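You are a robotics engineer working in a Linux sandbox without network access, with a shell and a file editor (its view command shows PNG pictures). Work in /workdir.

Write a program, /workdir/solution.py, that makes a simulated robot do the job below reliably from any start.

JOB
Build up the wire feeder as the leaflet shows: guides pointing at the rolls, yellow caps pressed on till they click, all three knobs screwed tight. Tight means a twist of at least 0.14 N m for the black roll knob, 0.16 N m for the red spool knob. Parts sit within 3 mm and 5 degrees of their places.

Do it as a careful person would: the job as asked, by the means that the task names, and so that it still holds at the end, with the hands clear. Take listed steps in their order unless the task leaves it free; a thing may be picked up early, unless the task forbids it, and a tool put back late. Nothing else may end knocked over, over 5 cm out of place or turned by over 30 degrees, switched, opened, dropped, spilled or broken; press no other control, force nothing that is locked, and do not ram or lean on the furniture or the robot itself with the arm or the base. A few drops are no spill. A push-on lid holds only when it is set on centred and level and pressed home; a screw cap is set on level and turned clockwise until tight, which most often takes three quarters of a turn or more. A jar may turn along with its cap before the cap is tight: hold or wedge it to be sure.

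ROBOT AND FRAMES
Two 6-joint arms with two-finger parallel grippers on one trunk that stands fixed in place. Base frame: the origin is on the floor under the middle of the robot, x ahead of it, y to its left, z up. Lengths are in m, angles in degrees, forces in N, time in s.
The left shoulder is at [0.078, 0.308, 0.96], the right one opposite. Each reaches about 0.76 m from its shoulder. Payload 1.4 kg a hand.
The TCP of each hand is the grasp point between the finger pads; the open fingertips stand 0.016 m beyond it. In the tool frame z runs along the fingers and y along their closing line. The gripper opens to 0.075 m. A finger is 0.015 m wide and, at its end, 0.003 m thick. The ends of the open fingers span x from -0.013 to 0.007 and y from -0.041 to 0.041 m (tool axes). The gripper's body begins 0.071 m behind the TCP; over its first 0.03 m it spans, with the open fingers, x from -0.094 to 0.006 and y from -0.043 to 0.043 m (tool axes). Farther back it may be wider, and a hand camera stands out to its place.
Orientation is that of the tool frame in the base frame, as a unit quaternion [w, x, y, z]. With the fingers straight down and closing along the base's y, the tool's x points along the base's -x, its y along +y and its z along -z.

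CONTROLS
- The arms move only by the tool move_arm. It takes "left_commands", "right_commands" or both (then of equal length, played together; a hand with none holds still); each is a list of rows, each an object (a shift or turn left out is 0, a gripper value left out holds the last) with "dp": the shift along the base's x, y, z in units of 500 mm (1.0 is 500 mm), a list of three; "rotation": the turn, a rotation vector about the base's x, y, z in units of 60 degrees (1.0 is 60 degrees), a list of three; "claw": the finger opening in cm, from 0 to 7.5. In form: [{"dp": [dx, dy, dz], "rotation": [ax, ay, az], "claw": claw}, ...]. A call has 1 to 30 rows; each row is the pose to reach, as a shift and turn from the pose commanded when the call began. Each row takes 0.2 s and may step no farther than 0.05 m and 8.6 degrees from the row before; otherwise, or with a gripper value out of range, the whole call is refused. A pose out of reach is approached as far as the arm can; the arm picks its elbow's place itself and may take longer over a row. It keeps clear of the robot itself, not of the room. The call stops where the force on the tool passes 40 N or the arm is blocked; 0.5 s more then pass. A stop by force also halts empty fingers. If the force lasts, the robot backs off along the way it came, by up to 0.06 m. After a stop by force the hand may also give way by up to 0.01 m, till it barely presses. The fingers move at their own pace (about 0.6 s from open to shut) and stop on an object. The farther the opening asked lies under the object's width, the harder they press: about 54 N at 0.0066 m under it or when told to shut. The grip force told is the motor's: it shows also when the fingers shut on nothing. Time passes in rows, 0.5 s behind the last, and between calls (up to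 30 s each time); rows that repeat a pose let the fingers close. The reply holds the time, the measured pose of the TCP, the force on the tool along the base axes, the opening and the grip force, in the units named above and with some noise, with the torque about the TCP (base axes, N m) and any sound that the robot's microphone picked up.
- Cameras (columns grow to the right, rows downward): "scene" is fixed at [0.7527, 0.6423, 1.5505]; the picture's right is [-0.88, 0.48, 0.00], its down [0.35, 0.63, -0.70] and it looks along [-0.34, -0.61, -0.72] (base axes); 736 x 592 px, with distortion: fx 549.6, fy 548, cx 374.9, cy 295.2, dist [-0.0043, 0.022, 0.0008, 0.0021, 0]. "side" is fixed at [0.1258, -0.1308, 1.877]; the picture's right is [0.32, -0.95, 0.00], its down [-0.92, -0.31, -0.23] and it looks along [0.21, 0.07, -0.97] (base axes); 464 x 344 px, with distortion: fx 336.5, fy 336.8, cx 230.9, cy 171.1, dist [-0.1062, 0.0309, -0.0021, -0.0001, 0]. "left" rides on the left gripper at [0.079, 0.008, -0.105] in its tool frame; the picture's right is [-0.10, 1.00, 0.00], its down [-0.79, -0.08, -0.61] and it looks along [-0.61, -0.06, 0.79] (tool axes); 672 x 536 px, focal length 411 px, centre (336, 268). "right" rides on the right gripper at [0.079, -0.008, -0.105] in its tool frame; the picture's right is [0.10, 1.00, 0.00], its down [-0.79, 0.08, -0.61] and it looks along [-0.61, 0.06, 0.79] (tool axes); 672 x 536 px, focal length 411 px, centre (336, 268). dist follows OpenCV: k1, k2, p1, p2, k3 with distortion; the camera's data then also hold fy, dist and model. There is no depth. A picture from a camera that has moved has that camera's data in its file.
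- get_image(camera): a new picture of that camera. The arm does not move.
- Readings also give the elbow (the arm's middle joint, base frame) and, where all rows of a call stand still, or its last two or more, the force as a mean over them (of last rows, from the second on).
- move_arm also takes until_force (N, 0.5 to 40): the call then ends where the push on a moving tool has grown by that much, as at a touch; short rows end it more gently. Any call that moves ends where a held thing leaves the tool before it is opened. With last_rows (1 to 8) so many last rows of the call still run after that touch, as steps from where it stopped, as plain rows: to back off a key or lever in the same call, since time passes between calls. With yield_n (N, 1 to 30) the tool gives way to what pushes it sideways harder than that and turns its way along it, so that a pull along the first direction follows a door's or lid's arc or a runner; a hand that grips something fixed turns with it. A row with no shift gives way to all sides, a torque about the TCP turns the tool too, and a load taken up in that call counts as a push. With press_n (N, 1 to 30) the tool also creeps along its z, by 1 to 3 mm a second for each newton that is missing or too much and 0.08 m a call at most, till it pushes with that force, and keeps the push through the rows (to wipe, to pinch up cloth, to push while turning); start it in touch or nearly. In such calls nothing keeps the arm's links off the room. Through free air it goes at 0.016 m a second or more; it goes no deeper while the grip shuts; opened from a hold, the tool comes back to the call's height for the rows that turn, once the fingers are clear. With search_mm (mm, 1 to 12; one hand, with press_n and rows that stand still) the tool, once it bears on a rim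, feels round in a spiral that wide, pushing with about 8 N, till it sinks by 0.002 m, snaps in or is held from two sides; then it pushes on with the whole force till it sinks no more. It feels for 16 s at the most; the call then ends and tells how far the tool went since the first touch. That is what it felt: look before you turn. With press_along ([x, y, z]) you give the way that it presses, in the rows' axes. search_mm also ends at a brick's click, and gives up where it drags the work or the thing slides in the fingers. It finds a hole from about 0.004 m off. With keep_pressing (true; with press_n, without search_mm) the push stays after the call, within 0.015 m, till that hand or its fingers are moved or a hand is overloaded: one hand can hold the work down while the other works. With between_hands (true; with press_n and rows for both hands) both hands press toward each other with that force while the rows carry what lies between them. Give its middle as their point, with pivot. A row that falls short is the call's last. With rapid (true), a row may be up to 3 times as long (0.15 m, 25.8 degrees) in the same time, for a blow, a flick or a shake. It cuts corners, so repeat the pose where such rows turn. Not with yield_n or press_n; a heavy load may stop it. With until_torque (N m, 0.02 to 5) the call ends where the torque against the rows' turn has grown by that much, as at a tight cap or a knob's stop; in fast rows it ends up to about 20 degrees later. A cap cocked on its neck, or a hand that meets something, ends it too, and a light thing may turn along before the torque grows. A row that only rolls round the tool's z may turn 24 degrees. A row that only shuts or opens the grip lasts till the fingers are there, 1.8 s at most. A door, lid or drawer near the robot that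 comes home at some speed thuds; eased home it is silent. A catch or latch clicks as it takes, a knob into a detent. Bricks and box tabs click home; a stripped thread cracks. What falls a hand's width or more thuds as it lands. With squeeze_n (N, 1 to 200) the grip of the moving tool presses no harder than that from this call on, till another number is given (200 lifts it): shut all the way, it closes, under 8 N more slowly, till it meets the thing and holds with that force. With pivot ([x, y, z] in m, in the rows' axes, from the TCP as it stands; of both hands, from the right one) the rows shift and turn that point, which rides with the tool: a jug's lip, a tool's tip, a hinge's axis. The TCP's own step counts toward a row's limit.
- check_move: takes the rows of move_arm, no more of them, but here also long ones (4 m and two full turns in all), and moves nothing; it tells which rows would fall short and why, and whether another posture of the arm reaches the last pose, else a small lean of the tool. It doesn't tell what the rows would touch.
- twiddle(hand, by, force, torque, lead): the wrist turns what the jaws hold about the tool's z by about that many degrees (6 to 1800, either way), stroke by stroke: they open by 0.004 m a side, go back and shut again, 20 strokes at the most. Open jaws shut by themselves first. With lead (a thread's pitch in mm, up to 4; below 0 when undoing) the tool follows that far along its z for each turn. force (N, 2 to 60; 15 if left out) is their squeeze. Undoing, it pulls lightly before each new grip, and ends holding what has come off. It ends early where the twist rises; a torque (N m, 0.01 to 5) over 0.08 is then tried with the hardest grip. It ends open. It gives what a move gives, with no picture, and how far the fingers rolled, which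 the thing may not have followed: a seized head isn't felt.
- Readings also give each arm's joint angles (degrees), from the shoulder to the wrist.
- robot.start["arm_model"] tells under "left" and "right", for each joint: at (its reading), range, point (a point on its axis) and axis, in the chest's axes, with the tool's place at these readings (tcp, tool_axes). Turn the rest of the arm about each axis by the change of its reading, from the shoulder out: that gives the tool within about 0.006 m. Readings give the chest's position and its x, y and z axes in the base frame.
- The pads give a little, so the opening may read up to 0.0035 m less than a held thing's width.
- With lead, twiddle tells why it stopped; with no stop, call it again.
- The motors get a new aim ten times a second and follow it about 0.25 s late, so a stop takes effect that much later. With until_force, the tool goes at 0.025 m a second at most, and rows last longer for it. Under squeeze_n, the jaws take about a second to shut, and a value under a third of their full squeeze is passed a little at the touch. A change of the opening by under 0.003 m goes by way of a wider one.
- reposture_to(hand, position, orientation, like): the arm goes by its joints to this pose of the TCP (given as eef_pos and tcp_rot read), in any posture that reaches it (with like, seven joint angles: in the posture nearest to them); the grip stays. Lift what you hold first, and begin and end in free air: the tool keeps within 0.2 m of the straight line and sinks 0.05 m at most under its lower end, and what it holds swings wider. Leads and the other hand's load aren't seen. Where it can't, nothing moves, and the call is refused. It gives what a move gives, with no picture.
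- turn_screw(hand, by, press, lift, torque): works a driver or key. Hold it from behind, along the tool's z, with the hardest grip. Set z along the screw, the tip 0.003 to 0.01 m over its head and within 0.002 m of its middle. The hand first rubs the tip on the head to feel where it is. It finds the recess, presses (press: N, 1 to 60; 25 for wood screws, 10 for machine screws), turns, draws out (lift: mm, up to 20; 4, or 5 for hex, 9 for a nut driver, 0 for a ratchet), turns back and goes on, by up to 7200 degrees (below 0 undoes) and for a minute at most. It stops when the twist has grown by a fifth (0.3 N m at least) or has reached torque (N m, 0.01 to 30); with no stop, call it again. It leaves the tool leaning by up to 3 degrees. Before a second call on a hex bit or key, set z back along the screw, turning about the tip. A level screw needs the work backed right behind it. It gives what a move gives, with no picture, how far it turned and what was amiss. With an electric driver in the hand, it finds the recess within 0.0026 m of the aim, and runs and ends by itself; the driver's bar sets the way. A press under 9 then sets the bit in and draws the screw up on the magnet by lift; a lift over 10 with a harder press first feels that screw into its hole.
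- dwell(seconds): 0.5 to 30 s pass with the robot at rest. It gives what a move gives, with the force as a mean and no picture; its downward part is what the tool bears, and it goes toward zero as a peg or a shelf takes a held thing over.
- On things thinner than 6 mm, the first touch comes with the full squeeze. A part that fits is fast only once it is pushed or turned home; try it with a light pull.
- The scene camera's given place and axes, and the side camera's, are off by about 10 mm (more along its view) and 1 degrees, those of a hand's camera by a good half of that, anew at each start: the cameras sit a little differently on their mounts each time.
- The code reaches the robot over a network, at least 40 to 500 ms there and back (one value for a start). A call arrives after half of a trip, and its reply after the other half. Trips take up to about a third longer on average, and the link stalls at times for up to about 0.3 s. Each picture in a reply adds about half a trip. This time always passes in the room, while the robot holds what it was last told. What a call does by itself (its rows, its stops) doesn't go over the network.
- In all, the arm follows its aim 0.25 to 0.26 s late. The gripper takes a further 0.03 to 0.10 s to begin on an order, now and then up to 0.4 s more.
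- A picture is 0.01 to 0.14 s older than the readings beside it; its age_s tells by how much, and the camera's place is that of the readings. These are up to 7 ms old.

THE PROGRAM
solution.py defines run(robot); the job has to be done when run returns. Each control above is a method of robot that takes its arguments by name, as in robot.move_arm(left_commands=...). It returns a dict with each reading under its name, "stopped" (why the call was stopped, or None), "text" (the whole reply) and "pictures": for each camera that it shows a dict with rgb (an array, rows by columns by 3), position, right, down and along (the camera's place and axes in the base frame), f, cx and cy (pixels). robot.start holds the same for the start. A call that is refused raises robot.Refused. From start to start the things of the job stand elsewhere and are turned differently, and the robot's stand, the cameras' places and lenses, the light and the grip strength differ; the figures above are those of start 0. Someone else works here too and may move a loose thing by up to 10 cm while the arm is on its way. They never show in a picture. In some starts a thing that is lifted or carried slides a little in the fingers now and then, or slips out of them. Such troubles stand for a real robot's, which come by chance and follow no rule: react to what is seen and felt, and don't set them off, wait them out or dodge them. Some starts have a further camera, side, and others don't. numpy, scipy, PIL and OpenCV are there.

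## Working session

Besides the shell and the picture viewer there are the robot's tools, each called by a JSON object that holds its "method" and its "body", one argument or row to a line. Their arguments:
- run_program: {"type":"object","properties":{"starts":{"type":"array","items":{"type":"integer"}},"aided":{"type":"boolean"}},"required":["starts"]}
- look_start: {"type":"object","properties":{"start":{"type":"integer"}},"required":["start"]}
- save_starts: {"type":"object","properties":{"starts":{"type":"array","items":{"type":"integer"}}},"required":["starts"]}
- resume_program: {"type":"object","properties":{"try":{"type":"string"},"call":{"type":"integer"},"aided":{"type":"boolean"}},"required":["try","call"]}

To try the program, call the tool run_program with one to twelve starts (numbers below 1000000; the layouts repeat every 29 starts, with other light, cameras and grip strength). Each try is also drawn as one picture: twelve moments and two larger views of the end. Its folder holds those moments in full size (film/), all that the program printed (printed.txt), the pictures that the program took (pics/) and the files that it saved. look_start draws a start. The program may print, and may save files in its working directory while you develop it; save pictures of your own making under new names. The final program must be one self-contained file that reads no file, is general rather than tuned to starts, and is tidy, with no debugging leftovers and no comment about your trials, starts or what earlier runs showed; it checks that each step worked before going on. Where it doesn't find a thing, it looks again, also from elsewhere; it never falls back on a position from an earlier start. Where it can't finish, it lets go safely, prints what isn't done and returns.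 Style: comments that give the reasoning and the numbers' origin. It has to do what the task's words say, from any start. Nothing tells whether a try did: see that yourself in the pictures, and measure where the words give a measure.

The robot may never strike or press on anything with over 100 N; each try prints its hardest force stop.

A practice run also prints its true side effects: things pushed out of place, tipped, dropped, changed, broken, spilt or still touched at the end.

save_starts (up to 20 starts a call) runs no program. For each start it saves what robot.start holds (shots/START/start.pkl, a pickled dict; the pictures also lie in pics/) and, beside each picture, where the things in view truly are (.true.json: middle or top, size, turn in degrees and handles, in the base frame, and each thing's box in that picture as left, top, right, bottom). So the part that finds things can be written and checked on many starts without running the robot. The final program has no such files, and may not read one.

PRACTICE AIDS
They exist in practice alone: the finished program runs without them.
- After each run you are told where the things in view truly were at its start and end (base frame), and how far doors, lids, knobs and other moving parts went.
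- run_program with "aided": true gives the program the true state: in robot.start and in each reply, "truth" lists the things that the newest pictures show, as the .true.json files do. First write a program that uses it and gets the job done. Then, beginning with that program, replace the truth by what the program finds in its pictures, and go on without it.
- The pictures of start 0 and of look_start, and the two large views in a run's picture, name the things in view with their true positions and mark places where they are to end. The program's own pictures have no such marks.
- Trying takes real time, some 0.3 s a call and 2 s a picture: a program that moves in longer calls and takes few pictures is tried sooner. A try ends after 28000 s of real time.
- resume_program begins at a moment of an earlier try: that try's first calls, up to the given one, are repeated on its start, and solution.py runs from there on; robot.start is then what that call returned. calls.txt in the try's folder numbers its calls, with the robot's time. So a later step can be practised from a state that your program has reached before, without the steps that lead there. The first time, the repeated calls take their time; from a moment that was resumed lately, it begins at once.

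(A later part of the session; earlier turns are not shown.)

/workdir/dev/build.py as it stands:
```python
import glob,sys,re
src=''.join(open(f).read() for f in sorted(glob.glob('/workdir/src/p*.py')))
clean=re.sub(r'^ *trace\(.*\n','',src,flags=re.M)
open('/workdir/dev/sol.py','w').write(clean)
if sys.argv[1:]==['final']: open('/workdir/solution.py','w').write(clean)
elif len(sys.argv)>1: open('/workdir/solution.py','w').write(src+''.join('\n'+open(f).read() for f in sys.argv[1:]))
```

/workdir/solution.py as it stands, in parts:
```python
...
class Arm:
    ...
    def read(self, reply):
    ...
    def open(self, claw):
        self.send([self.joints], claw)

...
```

```bash
cd /workdir/src; sed -n 381,720p p7_job.py
```

```text
    @staticmethod
    def check_width(arm, hold):
        # The pads give, so the opening reads up to 3.5 mm under the part's width.
        if not -5.5 * MM < arm.opening - hold.width < 2.5 * MM:
            raise Setback("the fingers did not close on the part")

    @staticmethod
    def check_grip(arm):
        if arm.load and arm.opening < arm.width - 5 * MM:
            raise Setback("the part has left the fingers")

    def let_go(self, arm):
        """Opens the fingers and draws them up clear of the part."""
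        rise = arm.load.height if arm.load else 0.025
        if arm.load:
            self.last_seen, arm.load = arm.part[:3, 3], None
        arm.send([arm.joints])      # without its leads the arm doesn't spring aside when it is freed
        arm.open(self.widest_opening(arm, arm.tool, min(arm.opening + MM, 65 * MM)))
        arm.go(shift(z=rise + 5 * MM) @ arm.tool, dwell=2)

    def set_down(self, arm, goal):
        self.travel(arm, arm.towards(shift(z=15 * MM) @ goal @ inv(arm.held)))
        arm.go(shift(z=-4 * MM) @ goal @ inv(arm.held), 3 * MM)
        kind = arm.load
        self.let_go(arm)
        self.bench.loose.append(Sighting(0.5, kind, settled(kind, goal), 1.0))
        self.look_closely(arm, self.bench.loose[-1])

    def rake(self, move):
        """Hooks the shut fingertips over an edge of the part and draws it nearer."""
        arm, way = move.arm, (move.goal - move.part.T)[:3, 3]
        self.travel(arm, arm.towards(shift(z=25 * MM) @ move.hold), 0)
        part = self.look_closely(arm, move.part)
        if part is None:
            return
        T = shift(*(part.middle - move.part.middle)) @ move.hold
        self.settle(arm, arm.tool_at(arm.towards(shift(z=14 * MM) @ T)), 3 * MM)
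        arm.go(T, 4 * MM)
        trace("hooked", (arm.tool - T)[:3, 3] / MM)
        # The first 15 mm take up the slack and the arm's give. 4 N keep the fingertips from riding over the edge.
        pull = way + 15 * MM * unit(way)
        arm.follow([arm.towards(shift(*pull * share) @ T) for share in eased(norm(pull) / (6 * MM))], force=4)
        trace("raked", (arm.tool - T)[:3, 3] / MM, pull / MM)
        arm.send([arm.joints])
        arm.go(shift(*(-10 * MM * unit(way))[:2], T[2, 3] + 30 * MM - arm.tool[2, 3]) @ arm.tool)
        self.bench.forget(part)
        self.take_stock(arm.look())

    # ---- fitting

    def line_up(self, arm, seat, goal):
        """Brings the part over its seat and pecks till it drops into the mouth."""
        def peck(aim, stray=(0, 0)):
            nonlocal lead
            heading, place = yaw_of(arm.part if seat.any_turn < 90 else goal), aim + (*stray, 0)
            arm.peck(pose(rz(heading), place + lead * outwards))
            self.check_grip(arm)
            if depth(aim) < 1.5 * MM:       # a heavy part falls short each time, so half the shortfall is made up
                lead = np.clip(lead + (place - arm.part[:3, 3]) @ outwards / 2, -MM, 4 * MM)
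            trace("peck", arm, shift(*aim) @ spin(heading), np.array(stray) / MM)

        def depth(aim):
            miss = aim - arm.part[:3, 3]
            return miss[2] if norm(miss[:2]) < 6 * MM else 0

        mouth = goal[:3, 3] + (0, 0, (seat.mouth - seat.foot) * MM)
        lead, outwards = 0.0, rz(arm.bearing(mouth))[:, 0]
        for attempt, trust in enumerate((1, 0.3, 0.7)):     # how far touch counts against sight
            self.hover(arm, seat, goal)
            sightline, rests = unit((arm.part - arm.tool @ arm.mount)[:3, 3]), []
            ahead = unit(sightline[:2])
            aside = np.array([-ahead[1], ahead[0]])
            # The camera judges distance worst. So unless the first peck clearly goes in, the part is rested on the
            # rim beside the mouth: there its height is known, and that fixes its place along the line of sight.
            for stray in (0, 3.2, 3.2, 3.2):
                peck(mouth, stray * MM * aside)
                if depth(mouth) > 3.5 * MM:
                    return
                rests.append(arm.joints)
                if stray and (arm.part[:2, 3] - mouth[:2]) @ aside > 2.3 * MM:
                    break
            self.check_load(arm)
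            if seat.kind in KNOBS and depth(mouth) > 1.7 * MM:      # a knob only drops by 3 mm, onto its thread
                return
            rim = arm.part[2, 3] - mouth[2]
            aim = mouth + np.r_[trust * sightline[:2] * rim * sightline[2] / (sightline[2] ** 2 + 0.1), rim]
            lowest = min(((arm.tool_at(q) @ arm.held)[:3, 3] for q in rests), key=lambda place: place[2])
            if aim[2] - lowest[2] > 2.5 * MM:       # so that peck was in the mouth after all
                aim[:2] = lowest[:2]
            trace("rim", rim / MM, (aim - mouth) / MM)
            for n in range(7):
                # The chamfers catch from about 1 mm off. After each miss the aim strays a little more.
                peck(aim, self.random.normal(0, n * (0.2 + 0.1 * attempt) * MM, 2) @ (ahead, 0.6 * aside))
                if 0.8 * MM < depth(aim) < 2.3 * MM:
                    arm.press(3, 1.3 * DEG)
                    trace("shake", arm, shift(*aim) @ spin(yaw_of(arm.part)))
                if depth(aim) > 2.3 * MM:
                    return
        raise Setback("the part does not find its seat")

    def hover(self, arm, seat, goal):
        """Holds the part upright just over the mouth, as checked by the hand's camera."""
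        over = shift(z=(seat.top - seat.foot + 10) * MM) @ goal
        if norm((arm.part - over)[:2, 3]) > 15 * MM:
            self.travel(arm, arm.towards(over @ inv(arm.held)))
        else:
            arm.go(over @ inv(arm.held), dwell=2)
        for _ in range(3):
            self.check_grip(arm)
            self.check_load(arm)
            miss = untwist(inv(over) @ arm.part)
            trace("over", arm, over)
            if norm(miss[:2]) < 3.5 * MM and norm(miss[3:5]) < 1.3 * DEG:
                break
            home = goal @ inv(arm.held)
            if arm.nearest(home)[1] < -2 * MM or self.bench.hand_room(arm, home, arm.opening) < -3 * MM or norm(miss[3:5]) > 25 * DEG:
                raise Setback("the part has shifted too far in the fingers")
            arm.go(over @ inv(arm.held), dwell=2)
        if seat.top > seat.mouth:
            arm.go(shift(z=(seat.mouth - seat.foot + 5) * MM) @ goal @ inv(arm.held), 3 * MM)

    def slide_home(self, arm, seat, goal):
        """Lowers a part that is in its mouth, and works it down where it sticks."""
        for n in range(8):
            if n % 2:
                arm.press(3, (1.2 + 0.15 * n) * DEG, (2 + 0.5 * n) * DEG)
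            else:
                heading = yaw_of(arm.part if seat.any_turn < 90 else goal)
                arm.go(pose(rz(heading), goal[:3, 3] - (0, 0, 2 * MM)) @ inv(arm.held), 3 * MM, until_force=14)
            self.check_grip(arm)
            if n == 3:
                self.check_load(arm)
            trace("slide", arm, goal)
            miss = (arm.part - goal)[:3, 3]
            if miss[2] < (1.5 + 0.5 * min(n, 3)) * MM and norm(miss[:2]) < 4 * MM:
                return
        raise Setback("the part sticks on its way down")

    def press_cap(self, arm, goal):
        for force in (8, 13, 18, 22):
            arm.press(force)
            trace("cap", arm, goal, force)
            if self.clicked():
                return
        raise Setback("the cap does not click")

    def start_thread(self, arm, goal):
        """Gives a knob its first part of a turn, so that it stays on when let go."""
        arm.press(5)
        trace("pressed", arm, goal)
        axis, T = shift(*arm.part[:3, 3]), arm.tool
        path = (arm.solve(axis @ spin(-a * DEG) @ inv(axis) @ T) for a in range(5, 61, 5))
        clear = itertools.takewhile(lambda q: q is not None and self.bench.hand_room(arm, arm.tool_at(q), arm.opening + 0.01) > 0, path)
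        arm.follow([arm.joints, *clear], force=2)
        trace("first turn", arm, goal)

    def turning_plan(self, seat):
        """The arm and the run of holds, in clockwise order, that turn a knob farthest in one stroke."""
        bench, best = self.bench, (-np.inf, None, None)
        # The rolled wrist falls behind its command within 20 mm of full reach or 20 degrees of the end of
        # its pitch, so those postures are a last resort.
        grades = (22 * MM, np.array([5, 5, 5, 20, 5, 5]) * DEG, 0), (7 * MM, 5 * DEG, 20)
        for arm, pitch, (slack, margin, cost) in itertools.product(self.workers, range(10, 56, 5), grades):
            # A grip 10 mm above the seat suits the knob all the way down its 8 to 9 mm of thread.
            place = shift(*bench.seated(seat)[:3, 3])
            circle = [Hold(arm.bearing(place[:3, 3]) / DEG + turn, pitch, seat.kind.holds[0][1], 10)
                      for turn in range(98, -99, -TURNING_STEP)]
            for fine, run in itertools.groupby(circle, lambda hold: (
                    arm.solve(place @ hold.T, slack, margin) is not None
                    and bench.hand_room(arm, place @ hold.T, hold.width + TURNING_GAP) > 4 * MM)):
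                run = list(run)
                if fine and len(run) > 3:
                    best = max(best, (len(run) - pitch / 4 - cost, arm, run), key=lambda plan: plan[0])
        if best[1] is None:
            raise Setback("no arm can turn the knob")
        return best[1:]

    def screw_down(self, seat):
        """Turns a knob clockwise, stroke by stroke, till it is tight."""
        arm, run = self.turning_plan(seat)
        trace("turning", arm.side, len(run), run[0].pitch)
        place, opening = shift(*self.bench.seated(seat)[:3, 3]), run[0].width + TURNING_GAP
        knob = Sighting(1, seat.kind, self.bench.seated(seat, seat.mouth), 0)
        self.bench.loose.append(knob)
        try:
            self.travel(arm, arm.towards(shift(z=36 * MM) @ place @ run[0].T), opening)
        finally:
            self.bench.forget(knob)
        self.align(arm, arm.look())
        self.reach_down(arm, place @ run[0].T)
        path, turned, stiff = [arm.towards(place @ hold.T) for hold in run], 0.0, False
        margins = iter((0.12, 0.06))     # to be sure; but pads that sit badly slip before they read that much
        while not (stiff and self.tighten(arm, place, run[0], TIGHT + next(margins, 0))):
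            # With 30 N the pads slip at 0.3 to 0.7 N m, which spares the thread at its end.
            arm.shut(30)
            if turned > 1.6 * THREAD_TURNS:
                raise Setback("the knob does not get tight")
            self.check_width(arm, run[0])
            # Slipping pads walk off the knob within a third of a turn, so the twist is read more often than that.
            stiff = any(not arm.follow(paced(path[n:n + 8]), force=2 if turned < 0.5 else 0) or arm.torque > STIFF
                        for n in range(0, len(path) - 1, 7))
            steps = int(np.argmin(norm(path - arm.joints)))
            turned += max(steps, 3) * TURNING_STEP / 360
            trace("turned", seat, turned, stiff, arm.torque, arm.opening / MM, apply(inv(place) @ arm.tool, (0, 0, 9 * MM)) / MM)
            self.check_width(arm, run[0])
            arm.open(opening)
            arm.follow(paced([arm.joints, *path[steps::-1]]))
            arm.restate(arm.command)
            if self.settle(arm, place @ run[0].T, 4 * MM) > 8 * MM:
                raise Setback("the fingers do not get round the part")
        self.let_go(arm)
        knob = self.on_seat(arm, arm.look(), seat)
        if knob and knob.T[2, 3] > place[2, 3] + 4 * MM:
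            raise Setback("the knob jams before it is down")

    def tighten(self, arm, place, hold, torque):
        """Twists on with the full grip, a degree at a time. True if the knob stands up to that torque."""
        arm.shut()
        self.check_width(arm, hold)
        T = arm.tool
        for lead in np.arange(3, 22) * DEG:     # a knob that has grown stiff has about 15 degrees to go
            arm.follow([arm.towards(place @ spin(-lead) @ inv(place) @ T)], dwell=1)
            trace("tighten", lead / DEG, wrap(yaw_of(T) - yaw_of(arm.tool)) / DEG, arm.torque)
            if arm.torque > torque:
                return True
        return False

    def carry_out(self, move, seat):
        """Makes one move. True if the part is then seen in its place."""
        arm = move.arm
        trace("move", seat.kind.name, arm.side, move.cost, "HAN"[move.way], getattr(move.hold, "pitch", ""), getattr(move.hold, "width", 0) / MM, move.part.middle / MM, move.goal[:3, 3] / MM)
        if move.way == NEARER:
            self.rake(move)
            return False
        if not self.pick(arm, move.part, move.hold):
            return False
        if move.way == ASIDE:
            self.set_down(arm, move.goal)
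            return False
        self.line_up(arm, seat, move.goal)
        if seat.kind in KNOBS:
            self.start_thread(arm, move.goal)
        elif seat.kind is CAP:
            self.press_cap(arm, move.goal)
        else:
            self.slide_home(arm, seat, move.goal)
        self.let_go(arm)
        return self.is_placed(self.on_seat(arm, arm.look(), seat), seat) or self.search(seat)

    def back_off(self, arm, ways_home):
        """After a setback: puts what the hand still holds back on the table, and else just lets go."""
        if arm.load:
            with contextlib.suppress(Setback):
                self.check_grip(arm)
                self.lift(arm)
                hold = min(holds(arm.load), key=lambda hold: norm((hold.T @ arm.held - np.eye(4)).ravel()))
                take = Move(0, ASIDE, arm, Sighting(1, arm.load, arm.part, 0), hold, None)
                for move in sorted(self.bench.ways_aside([take], ways_home), key=lambda move: move.cost)[:1]:
                    return self.set_down(arm, move.goal)
        if arm.claw == 0:
            self.let_go(arm)

    def fit(self, seat):
        """Gets one part onto its seat, however many moves that takes. False if it can't."""
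        ways_home = self.bench.ways_home(self.workers, seat)
        self.last_seen = apply(self.bench.plate, (0, -0.1, 0))
        placed, lost, tried, setbacks = False, False, [], 0
        for arm in self.arms:
            arm.sounds.clear()
        while ways_home and len(tried) < 24 and setbacks < 10:
            for arm in self.arms:
                arm.correction = np.eye(4)
            try:
                if lost:
                    placed, lost = self.search(seat), False
                if not placed:
                    move = self.bench.plan(self.workers, seat.kind, ways_home, tried)
                    if move is None:
                        raise Setback("the part is not found within reach")
                    self.last_seen = move.part.middle
                    tried.append(move)
                    placed = self.carry_out(move, seat)
                if placed:
                    if seat.kind in KNOBS:
                        self.screw_down(seat)
                    trace("done", seat)
                    return True
            except Setback as setback:
                print(f"{seat.kind.name}: {setback}")
                for arm in self.workers:
                    self.back_off(arm, ways_home)
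                lost, setbacks = True, setbacks + 1
        return False

    def get_ready(self):
        """Finds the feeder, calibrates the arms on it and takes stock of the parts."""
        for arm in self.arms:
            arm.learn_camera(Picture(self.robot.start["pictures"][arm.side]))
            arm.restate(arm.q)
            self.park(arm)
        if not self.find_feeder():
            raise Setback("the feeder's plate is not found")
        for arm in self.arms:
            if self.calibrate(arm):
                self.workers.append(arm)
                for _, pic in self.survey(arm):
                    self.take_stock(pic)
        trace("stock", self.bench)

    def build(self):
        """Takes the steps in their order. Each builds on those before it, so the first that fails ends the job."""
        bench = self.bench
        for _ in range(len(SEATS) + 4):
            if not bench.missing or not self.fit(seat := bench.missing[0]):
                return
            bench.fitted.append(seat)
            if seat.kind in (ROLL, KNOB, CAP, STAR_KNOB) and all(other.kind is not seat.kind for other in bench.missing):
                with contextlib.suppress(Setback):
                    self.inspect_guides()

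    def work(self):
        try:
            self.get_ready()
            self.build()
        except Setback as setback:
            print(setback)
        for arm in self.arms:
            with contextlib.suppress(Setback):
                self.park(arm)
        missing = [seat.kind.name for seat in self.bench.missing]
        print("Not done: " + ", ".join(missing) if missing else "The wire feeder is built up.")


def run(robot):
    Job(robot).work()
```

```bash
cd /workdir/dev; cat t4.py; cat harness.py; cat e7.py; cat ed.py
```

```text
from plantest import *
rg=np.random.default_rng(int(sys.argv[1]))
for i,si in eval(sys.argv[2]):
    job=setup(i);b=job.bench;seat=SEATS[si];kind=seat.kind;W=b.ways_home(job.arms,seat);p0=[p for p in b.loose if p.kind is kind][0];others=[p for p in b.loose if p.kind is not kind]
    for rep in range(4):
        R=resting(kind,np.r_[p0.middle[:2],.74],True);P=R[rg.integers(len(R))];b.loose=others+[Sighting(1,kind,P,.3)];s=f'{tilt_of(P)/DEG:.0f}{P[2,:2].round()}:';tried=[];t=time.time()
        for k in range(6):
            m=b.plan(job.arms,kind,W,tried)
            if not m:s+=' NONE';break
            tried.append(m);b.loose.remove(m.part)
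            if m.way==HOME:s+=f' {m.arm.side[0]}H{m.hold.pitch}';break
            r=settled(kind,m.goal);s+=f' {m.arm.side[0]}{getattr(m.hold,"pitch","N")}>{tilt_of(m.goal)/DEG:.0f}/{tilt_of(r)/DEG:.0f}';b.loose.append(Sighting(1,kind,r,.3))
        print(i,kind.name,s,f'{time.time()-t:.0f}s',flush=True)
import pickle as _pickle, time as _time, traceback as _tb, sys as _sys
LOG=[];G={};U=np.array([1e3]*3+[1/DEG]*3)
np.set_printoptions(precision=1,suppress=True,linewidth=220)
def note(tag,**kw): LOG.append(dict(kind='note',tag=tag,**kw))
class Logged:
    def __init__(s,r):
        s._r=r;s.start=r.start;s.Refused=r.Refused;s.n=s.pics=s.t=0;s.truth=r.start.get('truth');s._log('start',{},r.start)
    def _log(s,name,kw,o):
        d={k:v for k,v in o.items() if k!='pictures'};d['pictures']={c:{k:v for k,v in p.items() if k!='rgb'} for c,p in (o.get('pictures') or {}).items()}
        if not d['pictures']: d.pop('truth',None)
        LOG.append(dict(kind=name,kw=kw,o=d,n=s.n));s.t=o.get('t',s.t);s.pics+=name=='get_image'
        if o.get('stopped') or o.get('heard') or 'out of reach' in o.get('text',''): trace('!!',name,(o.get('stopped') or '')[:110],o.get('heard'),'OOR'*('out of reach' in o['text']))
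    def __getattr__(s,name):
        def f(**kw):
            s.n+=1
            try: o=getattr(s._r,name)(**kw)
            except s.Refused as e: LOG.append(dict(kind=name,kw=kw,refused=str(e),n=s.n));trace('!! refused',name,str(e)[:150]);raise
            s._log(name,kw,o);s.truth=o.get('truth') or s.truth;return o
        return f
def _true(kind,p):
    ts=[t for t in G['r'].truth or [] if t['name']==kind.name]
    return min(ts,key=lambda t:norm(np.array(t['centre'])-p)) if ts else None
def TRUEZ(kind,T): return _true(kind,T[:3,3])['foot_top_z'][0]
def _f(x):
    if isinstance(x,(float,np.floating)):return f'{x:.2f}'
    if isinstance(x,np.ndarray):return '['+' '.join(f'{v:.1f}' for v in x.ravel())+']'
    return str(x)
def trace(tag,*a):
    a=list(a);r=G.get('r')
    if tag=='seen': p=a[0];note('seen',part=p.kind.name,P=p.T,score=p.score);return
    if tag=='stock': a=[len(a[0].loose)]+[(k.name,n) for k in KINDS if (n:=sum(p.kind is k for p in a[0].loose)-sum(s.kind is k for s in SEATS))]
    if tag=='turned': t=_true(a[0].kind,G['job'].bench.seated(a[0])[:3,3]);a[0]=t and f"z{(t['foot_top_z'][0]-.782)*1e3:.0f} y{t['yaw']:.0f} t{t['tilt']}"
    if tag=='done': t=_true(a[0].kind,G['job'].bench.seated(a[0])[:3,3]);a=[a[0].kind.name,t and (t['centre'],t['yaw'],t['tilt'])]
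    if a and isinstance(a[0],Arm):
        arm,T=a[:2];P=arm.part;Rb=rz(-arm.bearing(T[:3,3]));tl=Rb@P[:3,2];e=np.r_[Rb@(P[:3,3]-T[:3,3]),tl[:2],wrap(yaw_of(P)-yaw_of(T))]*U;t=_true(arm.load,P[:3,3]);o=arm.reply
        note('where',what=tag,part=arm.load.name,e=e,t=t,P=P,H=arm.held,rest=a[2:],T=T)
        a=[e,'F',np.array(o[arm.side+'_wrist_force']),'tz',o[arm.side+'_torque'][2],'lead',(arm.command-arm.q)/DEG,t and f"true z{(t['foot_top_z'][0]-.782)*1e3:.0f} y{t['yaw']:.0f} t{t['tilt']}"]+a[2:]
    print(f'{r.t:.0f}s c{r.n} p{r.pics-1}' if r else '',tag,*map(_f,a),file=G['out'],flush=True)
_send=Arm.send
def _s(self,commands,claw=None,**o):
    r=_send(self,commands,claw,**o);note('sent',side=self.side,q=self.q,cmd=self.command,tool=self.tool);return r
Arm.send=_s
_look=Arm.look
def _l(self,*a,**k):
    p=_look(self,*a,**k);b=G['job'].bench
    note('look',side=self.side,q=self.q,cmd=self.command,T=p.T,mount=self.mount,opening=self.opening,plate=self.calibration.plate,load=self.load and self.load.name,held=self.held,leaflet=b.leaflet,fitted=len(b.fitted));return p
Arm.look=_l
_init=Job.__init__
def _i(self,robot): G['job']=self;_init(self,robot)
Job.__init__=_i
_run=run
class _Tee:
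    def write(s,x): _sys.__dict__['_so'].write(x);G['out'].write(x)
    def flush(s):pass
def run(robot):
    G['out']=open('out.txt','w');_sys._so=_sys.stdout;_sys.stdout=_Tee();t=_time.time();r=G['r']=Logged(robot)
    try:_run(r)
    except Exception:print(_tb.format_exc()[-700:])
    finally:
        _pickle.dump(LOG,open('log.pkl','wb'));print('fitted',len(G['job'].bench.fitted),'real',round(_time.time()-t),'cpu',round(_time.process_time()));_sys.stdout=_sys._so;G['out'].close()
_LAY={0: [0.393, -0.484], 1: [0.566, -0.518], 2: [0.52, -0.366], 3: [0.597, -0.363], 4: [0.481, -0.227], 5: [0.652, -0.179], 6: [0.534, -0.101], 7: [0.411, -0.428], 8: [0.564, -0.281], 9: [0.566, -0.457], 10: [0.655, 0.213], 11: [0.334, -0.034], 12: [0.601, -0.477], 13: [0.36, -0.297], 14: [0.417, -0.125], 15: [0.369, -0.046], 16: [0.369, -0.214], 17: [0.493, -0.314], 18: [0.564, -0.527], 19: [0.394, -0.25], 20: [0.436, -0.357], 21: [0.593, -0.241], 22: [0.576, -0.173], 23: [0.429, -0.401], 24: [0.423, -0.321], 25: [0.443, -0.44], 26: [0.564, -0.352], 27: [0.391, -0.418], 28: [0.448, 0.163]}
def _layout(r):
    p=[t for t in r.start['truth'] if t['name']=='brass pinion']
    return min(_LAY,key=lambda i:norm(np.array(_LAY[i])-p[0]['centre'][:2])) if p else -1
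_lu=Job.line_up;_bd=Job.build;_dropped=set()
def line_up(self,arm,seat,goal):
    if G.get('drop') and seat not in _dropped:
        _dropped.add(seat);b=self.bench;rg=G['drop']
        for _ in range(500):
            T=goal.copy();T[:3,3]=apply(b.plate,(rg.uniform(-.15,.15),rg.uniform(-.06,.06),.002));H=shift(z=rg.uniform(.02,.05))@T@inv(arm.held)
            if b.part_room(Sighting(1,seat.kind,shift(z=.012)@T,0),shift(z=.012)@T)>.009 and b.part_room(Sighting(1,seat.kind,T,0),T)>0.001 and b.effort(arm,H,arm.opening)<5: break
        self.travel(arm,arm.towards(H));arm.open(arm.opening+.01);arm.go(shift(z=.04)@arm.tool);arm.shut();arm.look();t=_true(seat.kind,T[:3,3]);print('DROP',seat.kind.name,t and (t['centre'],t['tilt']));self.check_grip(arm)
    return _lu(self,arm,seat,goal)
def build(self):
    n=_layout(self.robot)
    if n not in _DROP: return _bd(self)
    G['drop']=np.random.default_rng(n)
    for i in _DROP[n]:
        if self.fit(SEATS[i]): self.bench.fitted.append(SEATS[i])
        else: print('FAILED',SEATS[i].kind.name)
Job.line_up=line_up;Job.build=build
_DROP={1:(0,3,4,6),3:(1,4,10,12),5:(4,6,2,0),8:(4,6,10,8)}
def sub(f,*pairs):
    p='/workdir/src/'+f if not f.startswith('/') else f;s=open(p).read()
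    for a,b in zip(pairs[::2],pairs[1::2]):
        assert s.count(a)==1,(s.count(a),a);s=s.replace(a,b)
    open(p,'w').write(s)
def between(f,a,b,new):
    p='/workdir/src/'+f;s=open(p).read();i=s.index(a);j=s.index(b,i) if b else len(s);open(p,'w').write(s[:i]+new+s[j:])
```

```bash
cd /workdir/runs; for d in 022_* 023_* 025_* 026_*; do [ -d $d ] && echo "$d $(grep -c 'left the fingers' $d/printed.txt) $(grep -vc 'left the fingers' $d/printed.txt) $(tail -1 $d/printed.txt)"; done; du -sh /workdir/runs; df -h /workdir | tail -1; cp -r /workdir/src /workdir/dev/src_v6; cd /workdir/dev; python build.py harness.py; python -c "import ast;ast.parse(open('/workdir/solution.py').read())"
```

```text
022_start16 0 2 fitted 16 real 2118 cpu 175
022_start18 0 2 fitted 16 real 1985 cpu 133
022_start19 0 2 fitted 16 real 2172 cpu 142
022_start21 0 3 fitted 16 real 2007 cpu 127
022_start24 0 3 fitted 16 real 3425 cpu 217
022_start25 0 2 fitted 16 real 2272 cpu 163
022_start26 0 2 fitted 16 real 2311 cpu 167
022_start30 0 2 fitted 16 real 2156 cpu 130
022_start32 0 3 fitted 16 real 1996 cpu 143
022_start34 0 5 fitted 16 real 4407 cpu 183
022_start39 0 8 fitted 16 real 2068 cpu 194
022_start42 0 2 fitted 16 real 2283 cpu 157
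023_start116 0 2 fitted 16 real 2291 cpu 157
023_start35 0 2 fitted 16 real 2097 cpu 140
023_start36 0 2 fitted 16 real 2199 cpu 152
023_start37 0 3 fitted 16 real 2128 cpu 123
023_start38 0 2 fitted 16 real 2100 cpu 113
023_start40 0 12 fitted 16 real 2560 cpu 231
023_start41 0 3 fitted 16 real 2087 cpu 113
023_start43 0 2 fitted 16 real 2337 cpu 119
023_start44 0 3 fitted 16 real 2031 cpu 134
023_start53 0 3 fitted 16 real 2741 cpu 216
023_start63 0 2 fitted 16 real 2077 cpu 150
023_start68 0 8 fitted 16 real 2167 cpu 177
025_start10 0 2 fitted 16 real 2088 cpu 155
025_start1001 1 3 fitted 16 real 2026 cpu 134
025_start1002 0 2 fitted 16 real 2222 cpu 173
025_start1003 1 3 fitted 16 real 2107 cpu 146
025_start1012 0 2 fitted 16 real 2096 cpu 164
025_start1013 0 2 fitted 16 real 2346 cpu 215
025_start37 0 2 fitted 16 real 2148 cpu 128
025_start40 0 3 fitted 16 real 2045 cpu 147
025_start44 0 2 fitted 16 real 1900 cpu 129
025_start53 1 2 fitted 16 real 2602 cpu 225
025_start82 0 2 fitted 16 real 2568 cpu 207
025_start97 0 6 fitted 16 real 2471 cpu 291
026_start1 4 6 fitted 4 real 1232 cpu 206
026_start1012 1 2 fitted 16 real 2208 cpu 200
026_start18 0 2 fitted 16 real 2029 cpu 135
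026_start25 1 2 fitted 16 real 2504 cpu 175
026_start3 4 6 fitted 4 real 1398 cpu 200
026_start5 4 6 fitted 4 real 1329 cpu 229
026_start8 4 6 fitted 4 real 1498 cpu 192
026_start97 1 9 fitted 16 real 4427 cpu 476
6.0G	/workdir/runs
/dev/vda        252G  7.7G   74G  10% /
```

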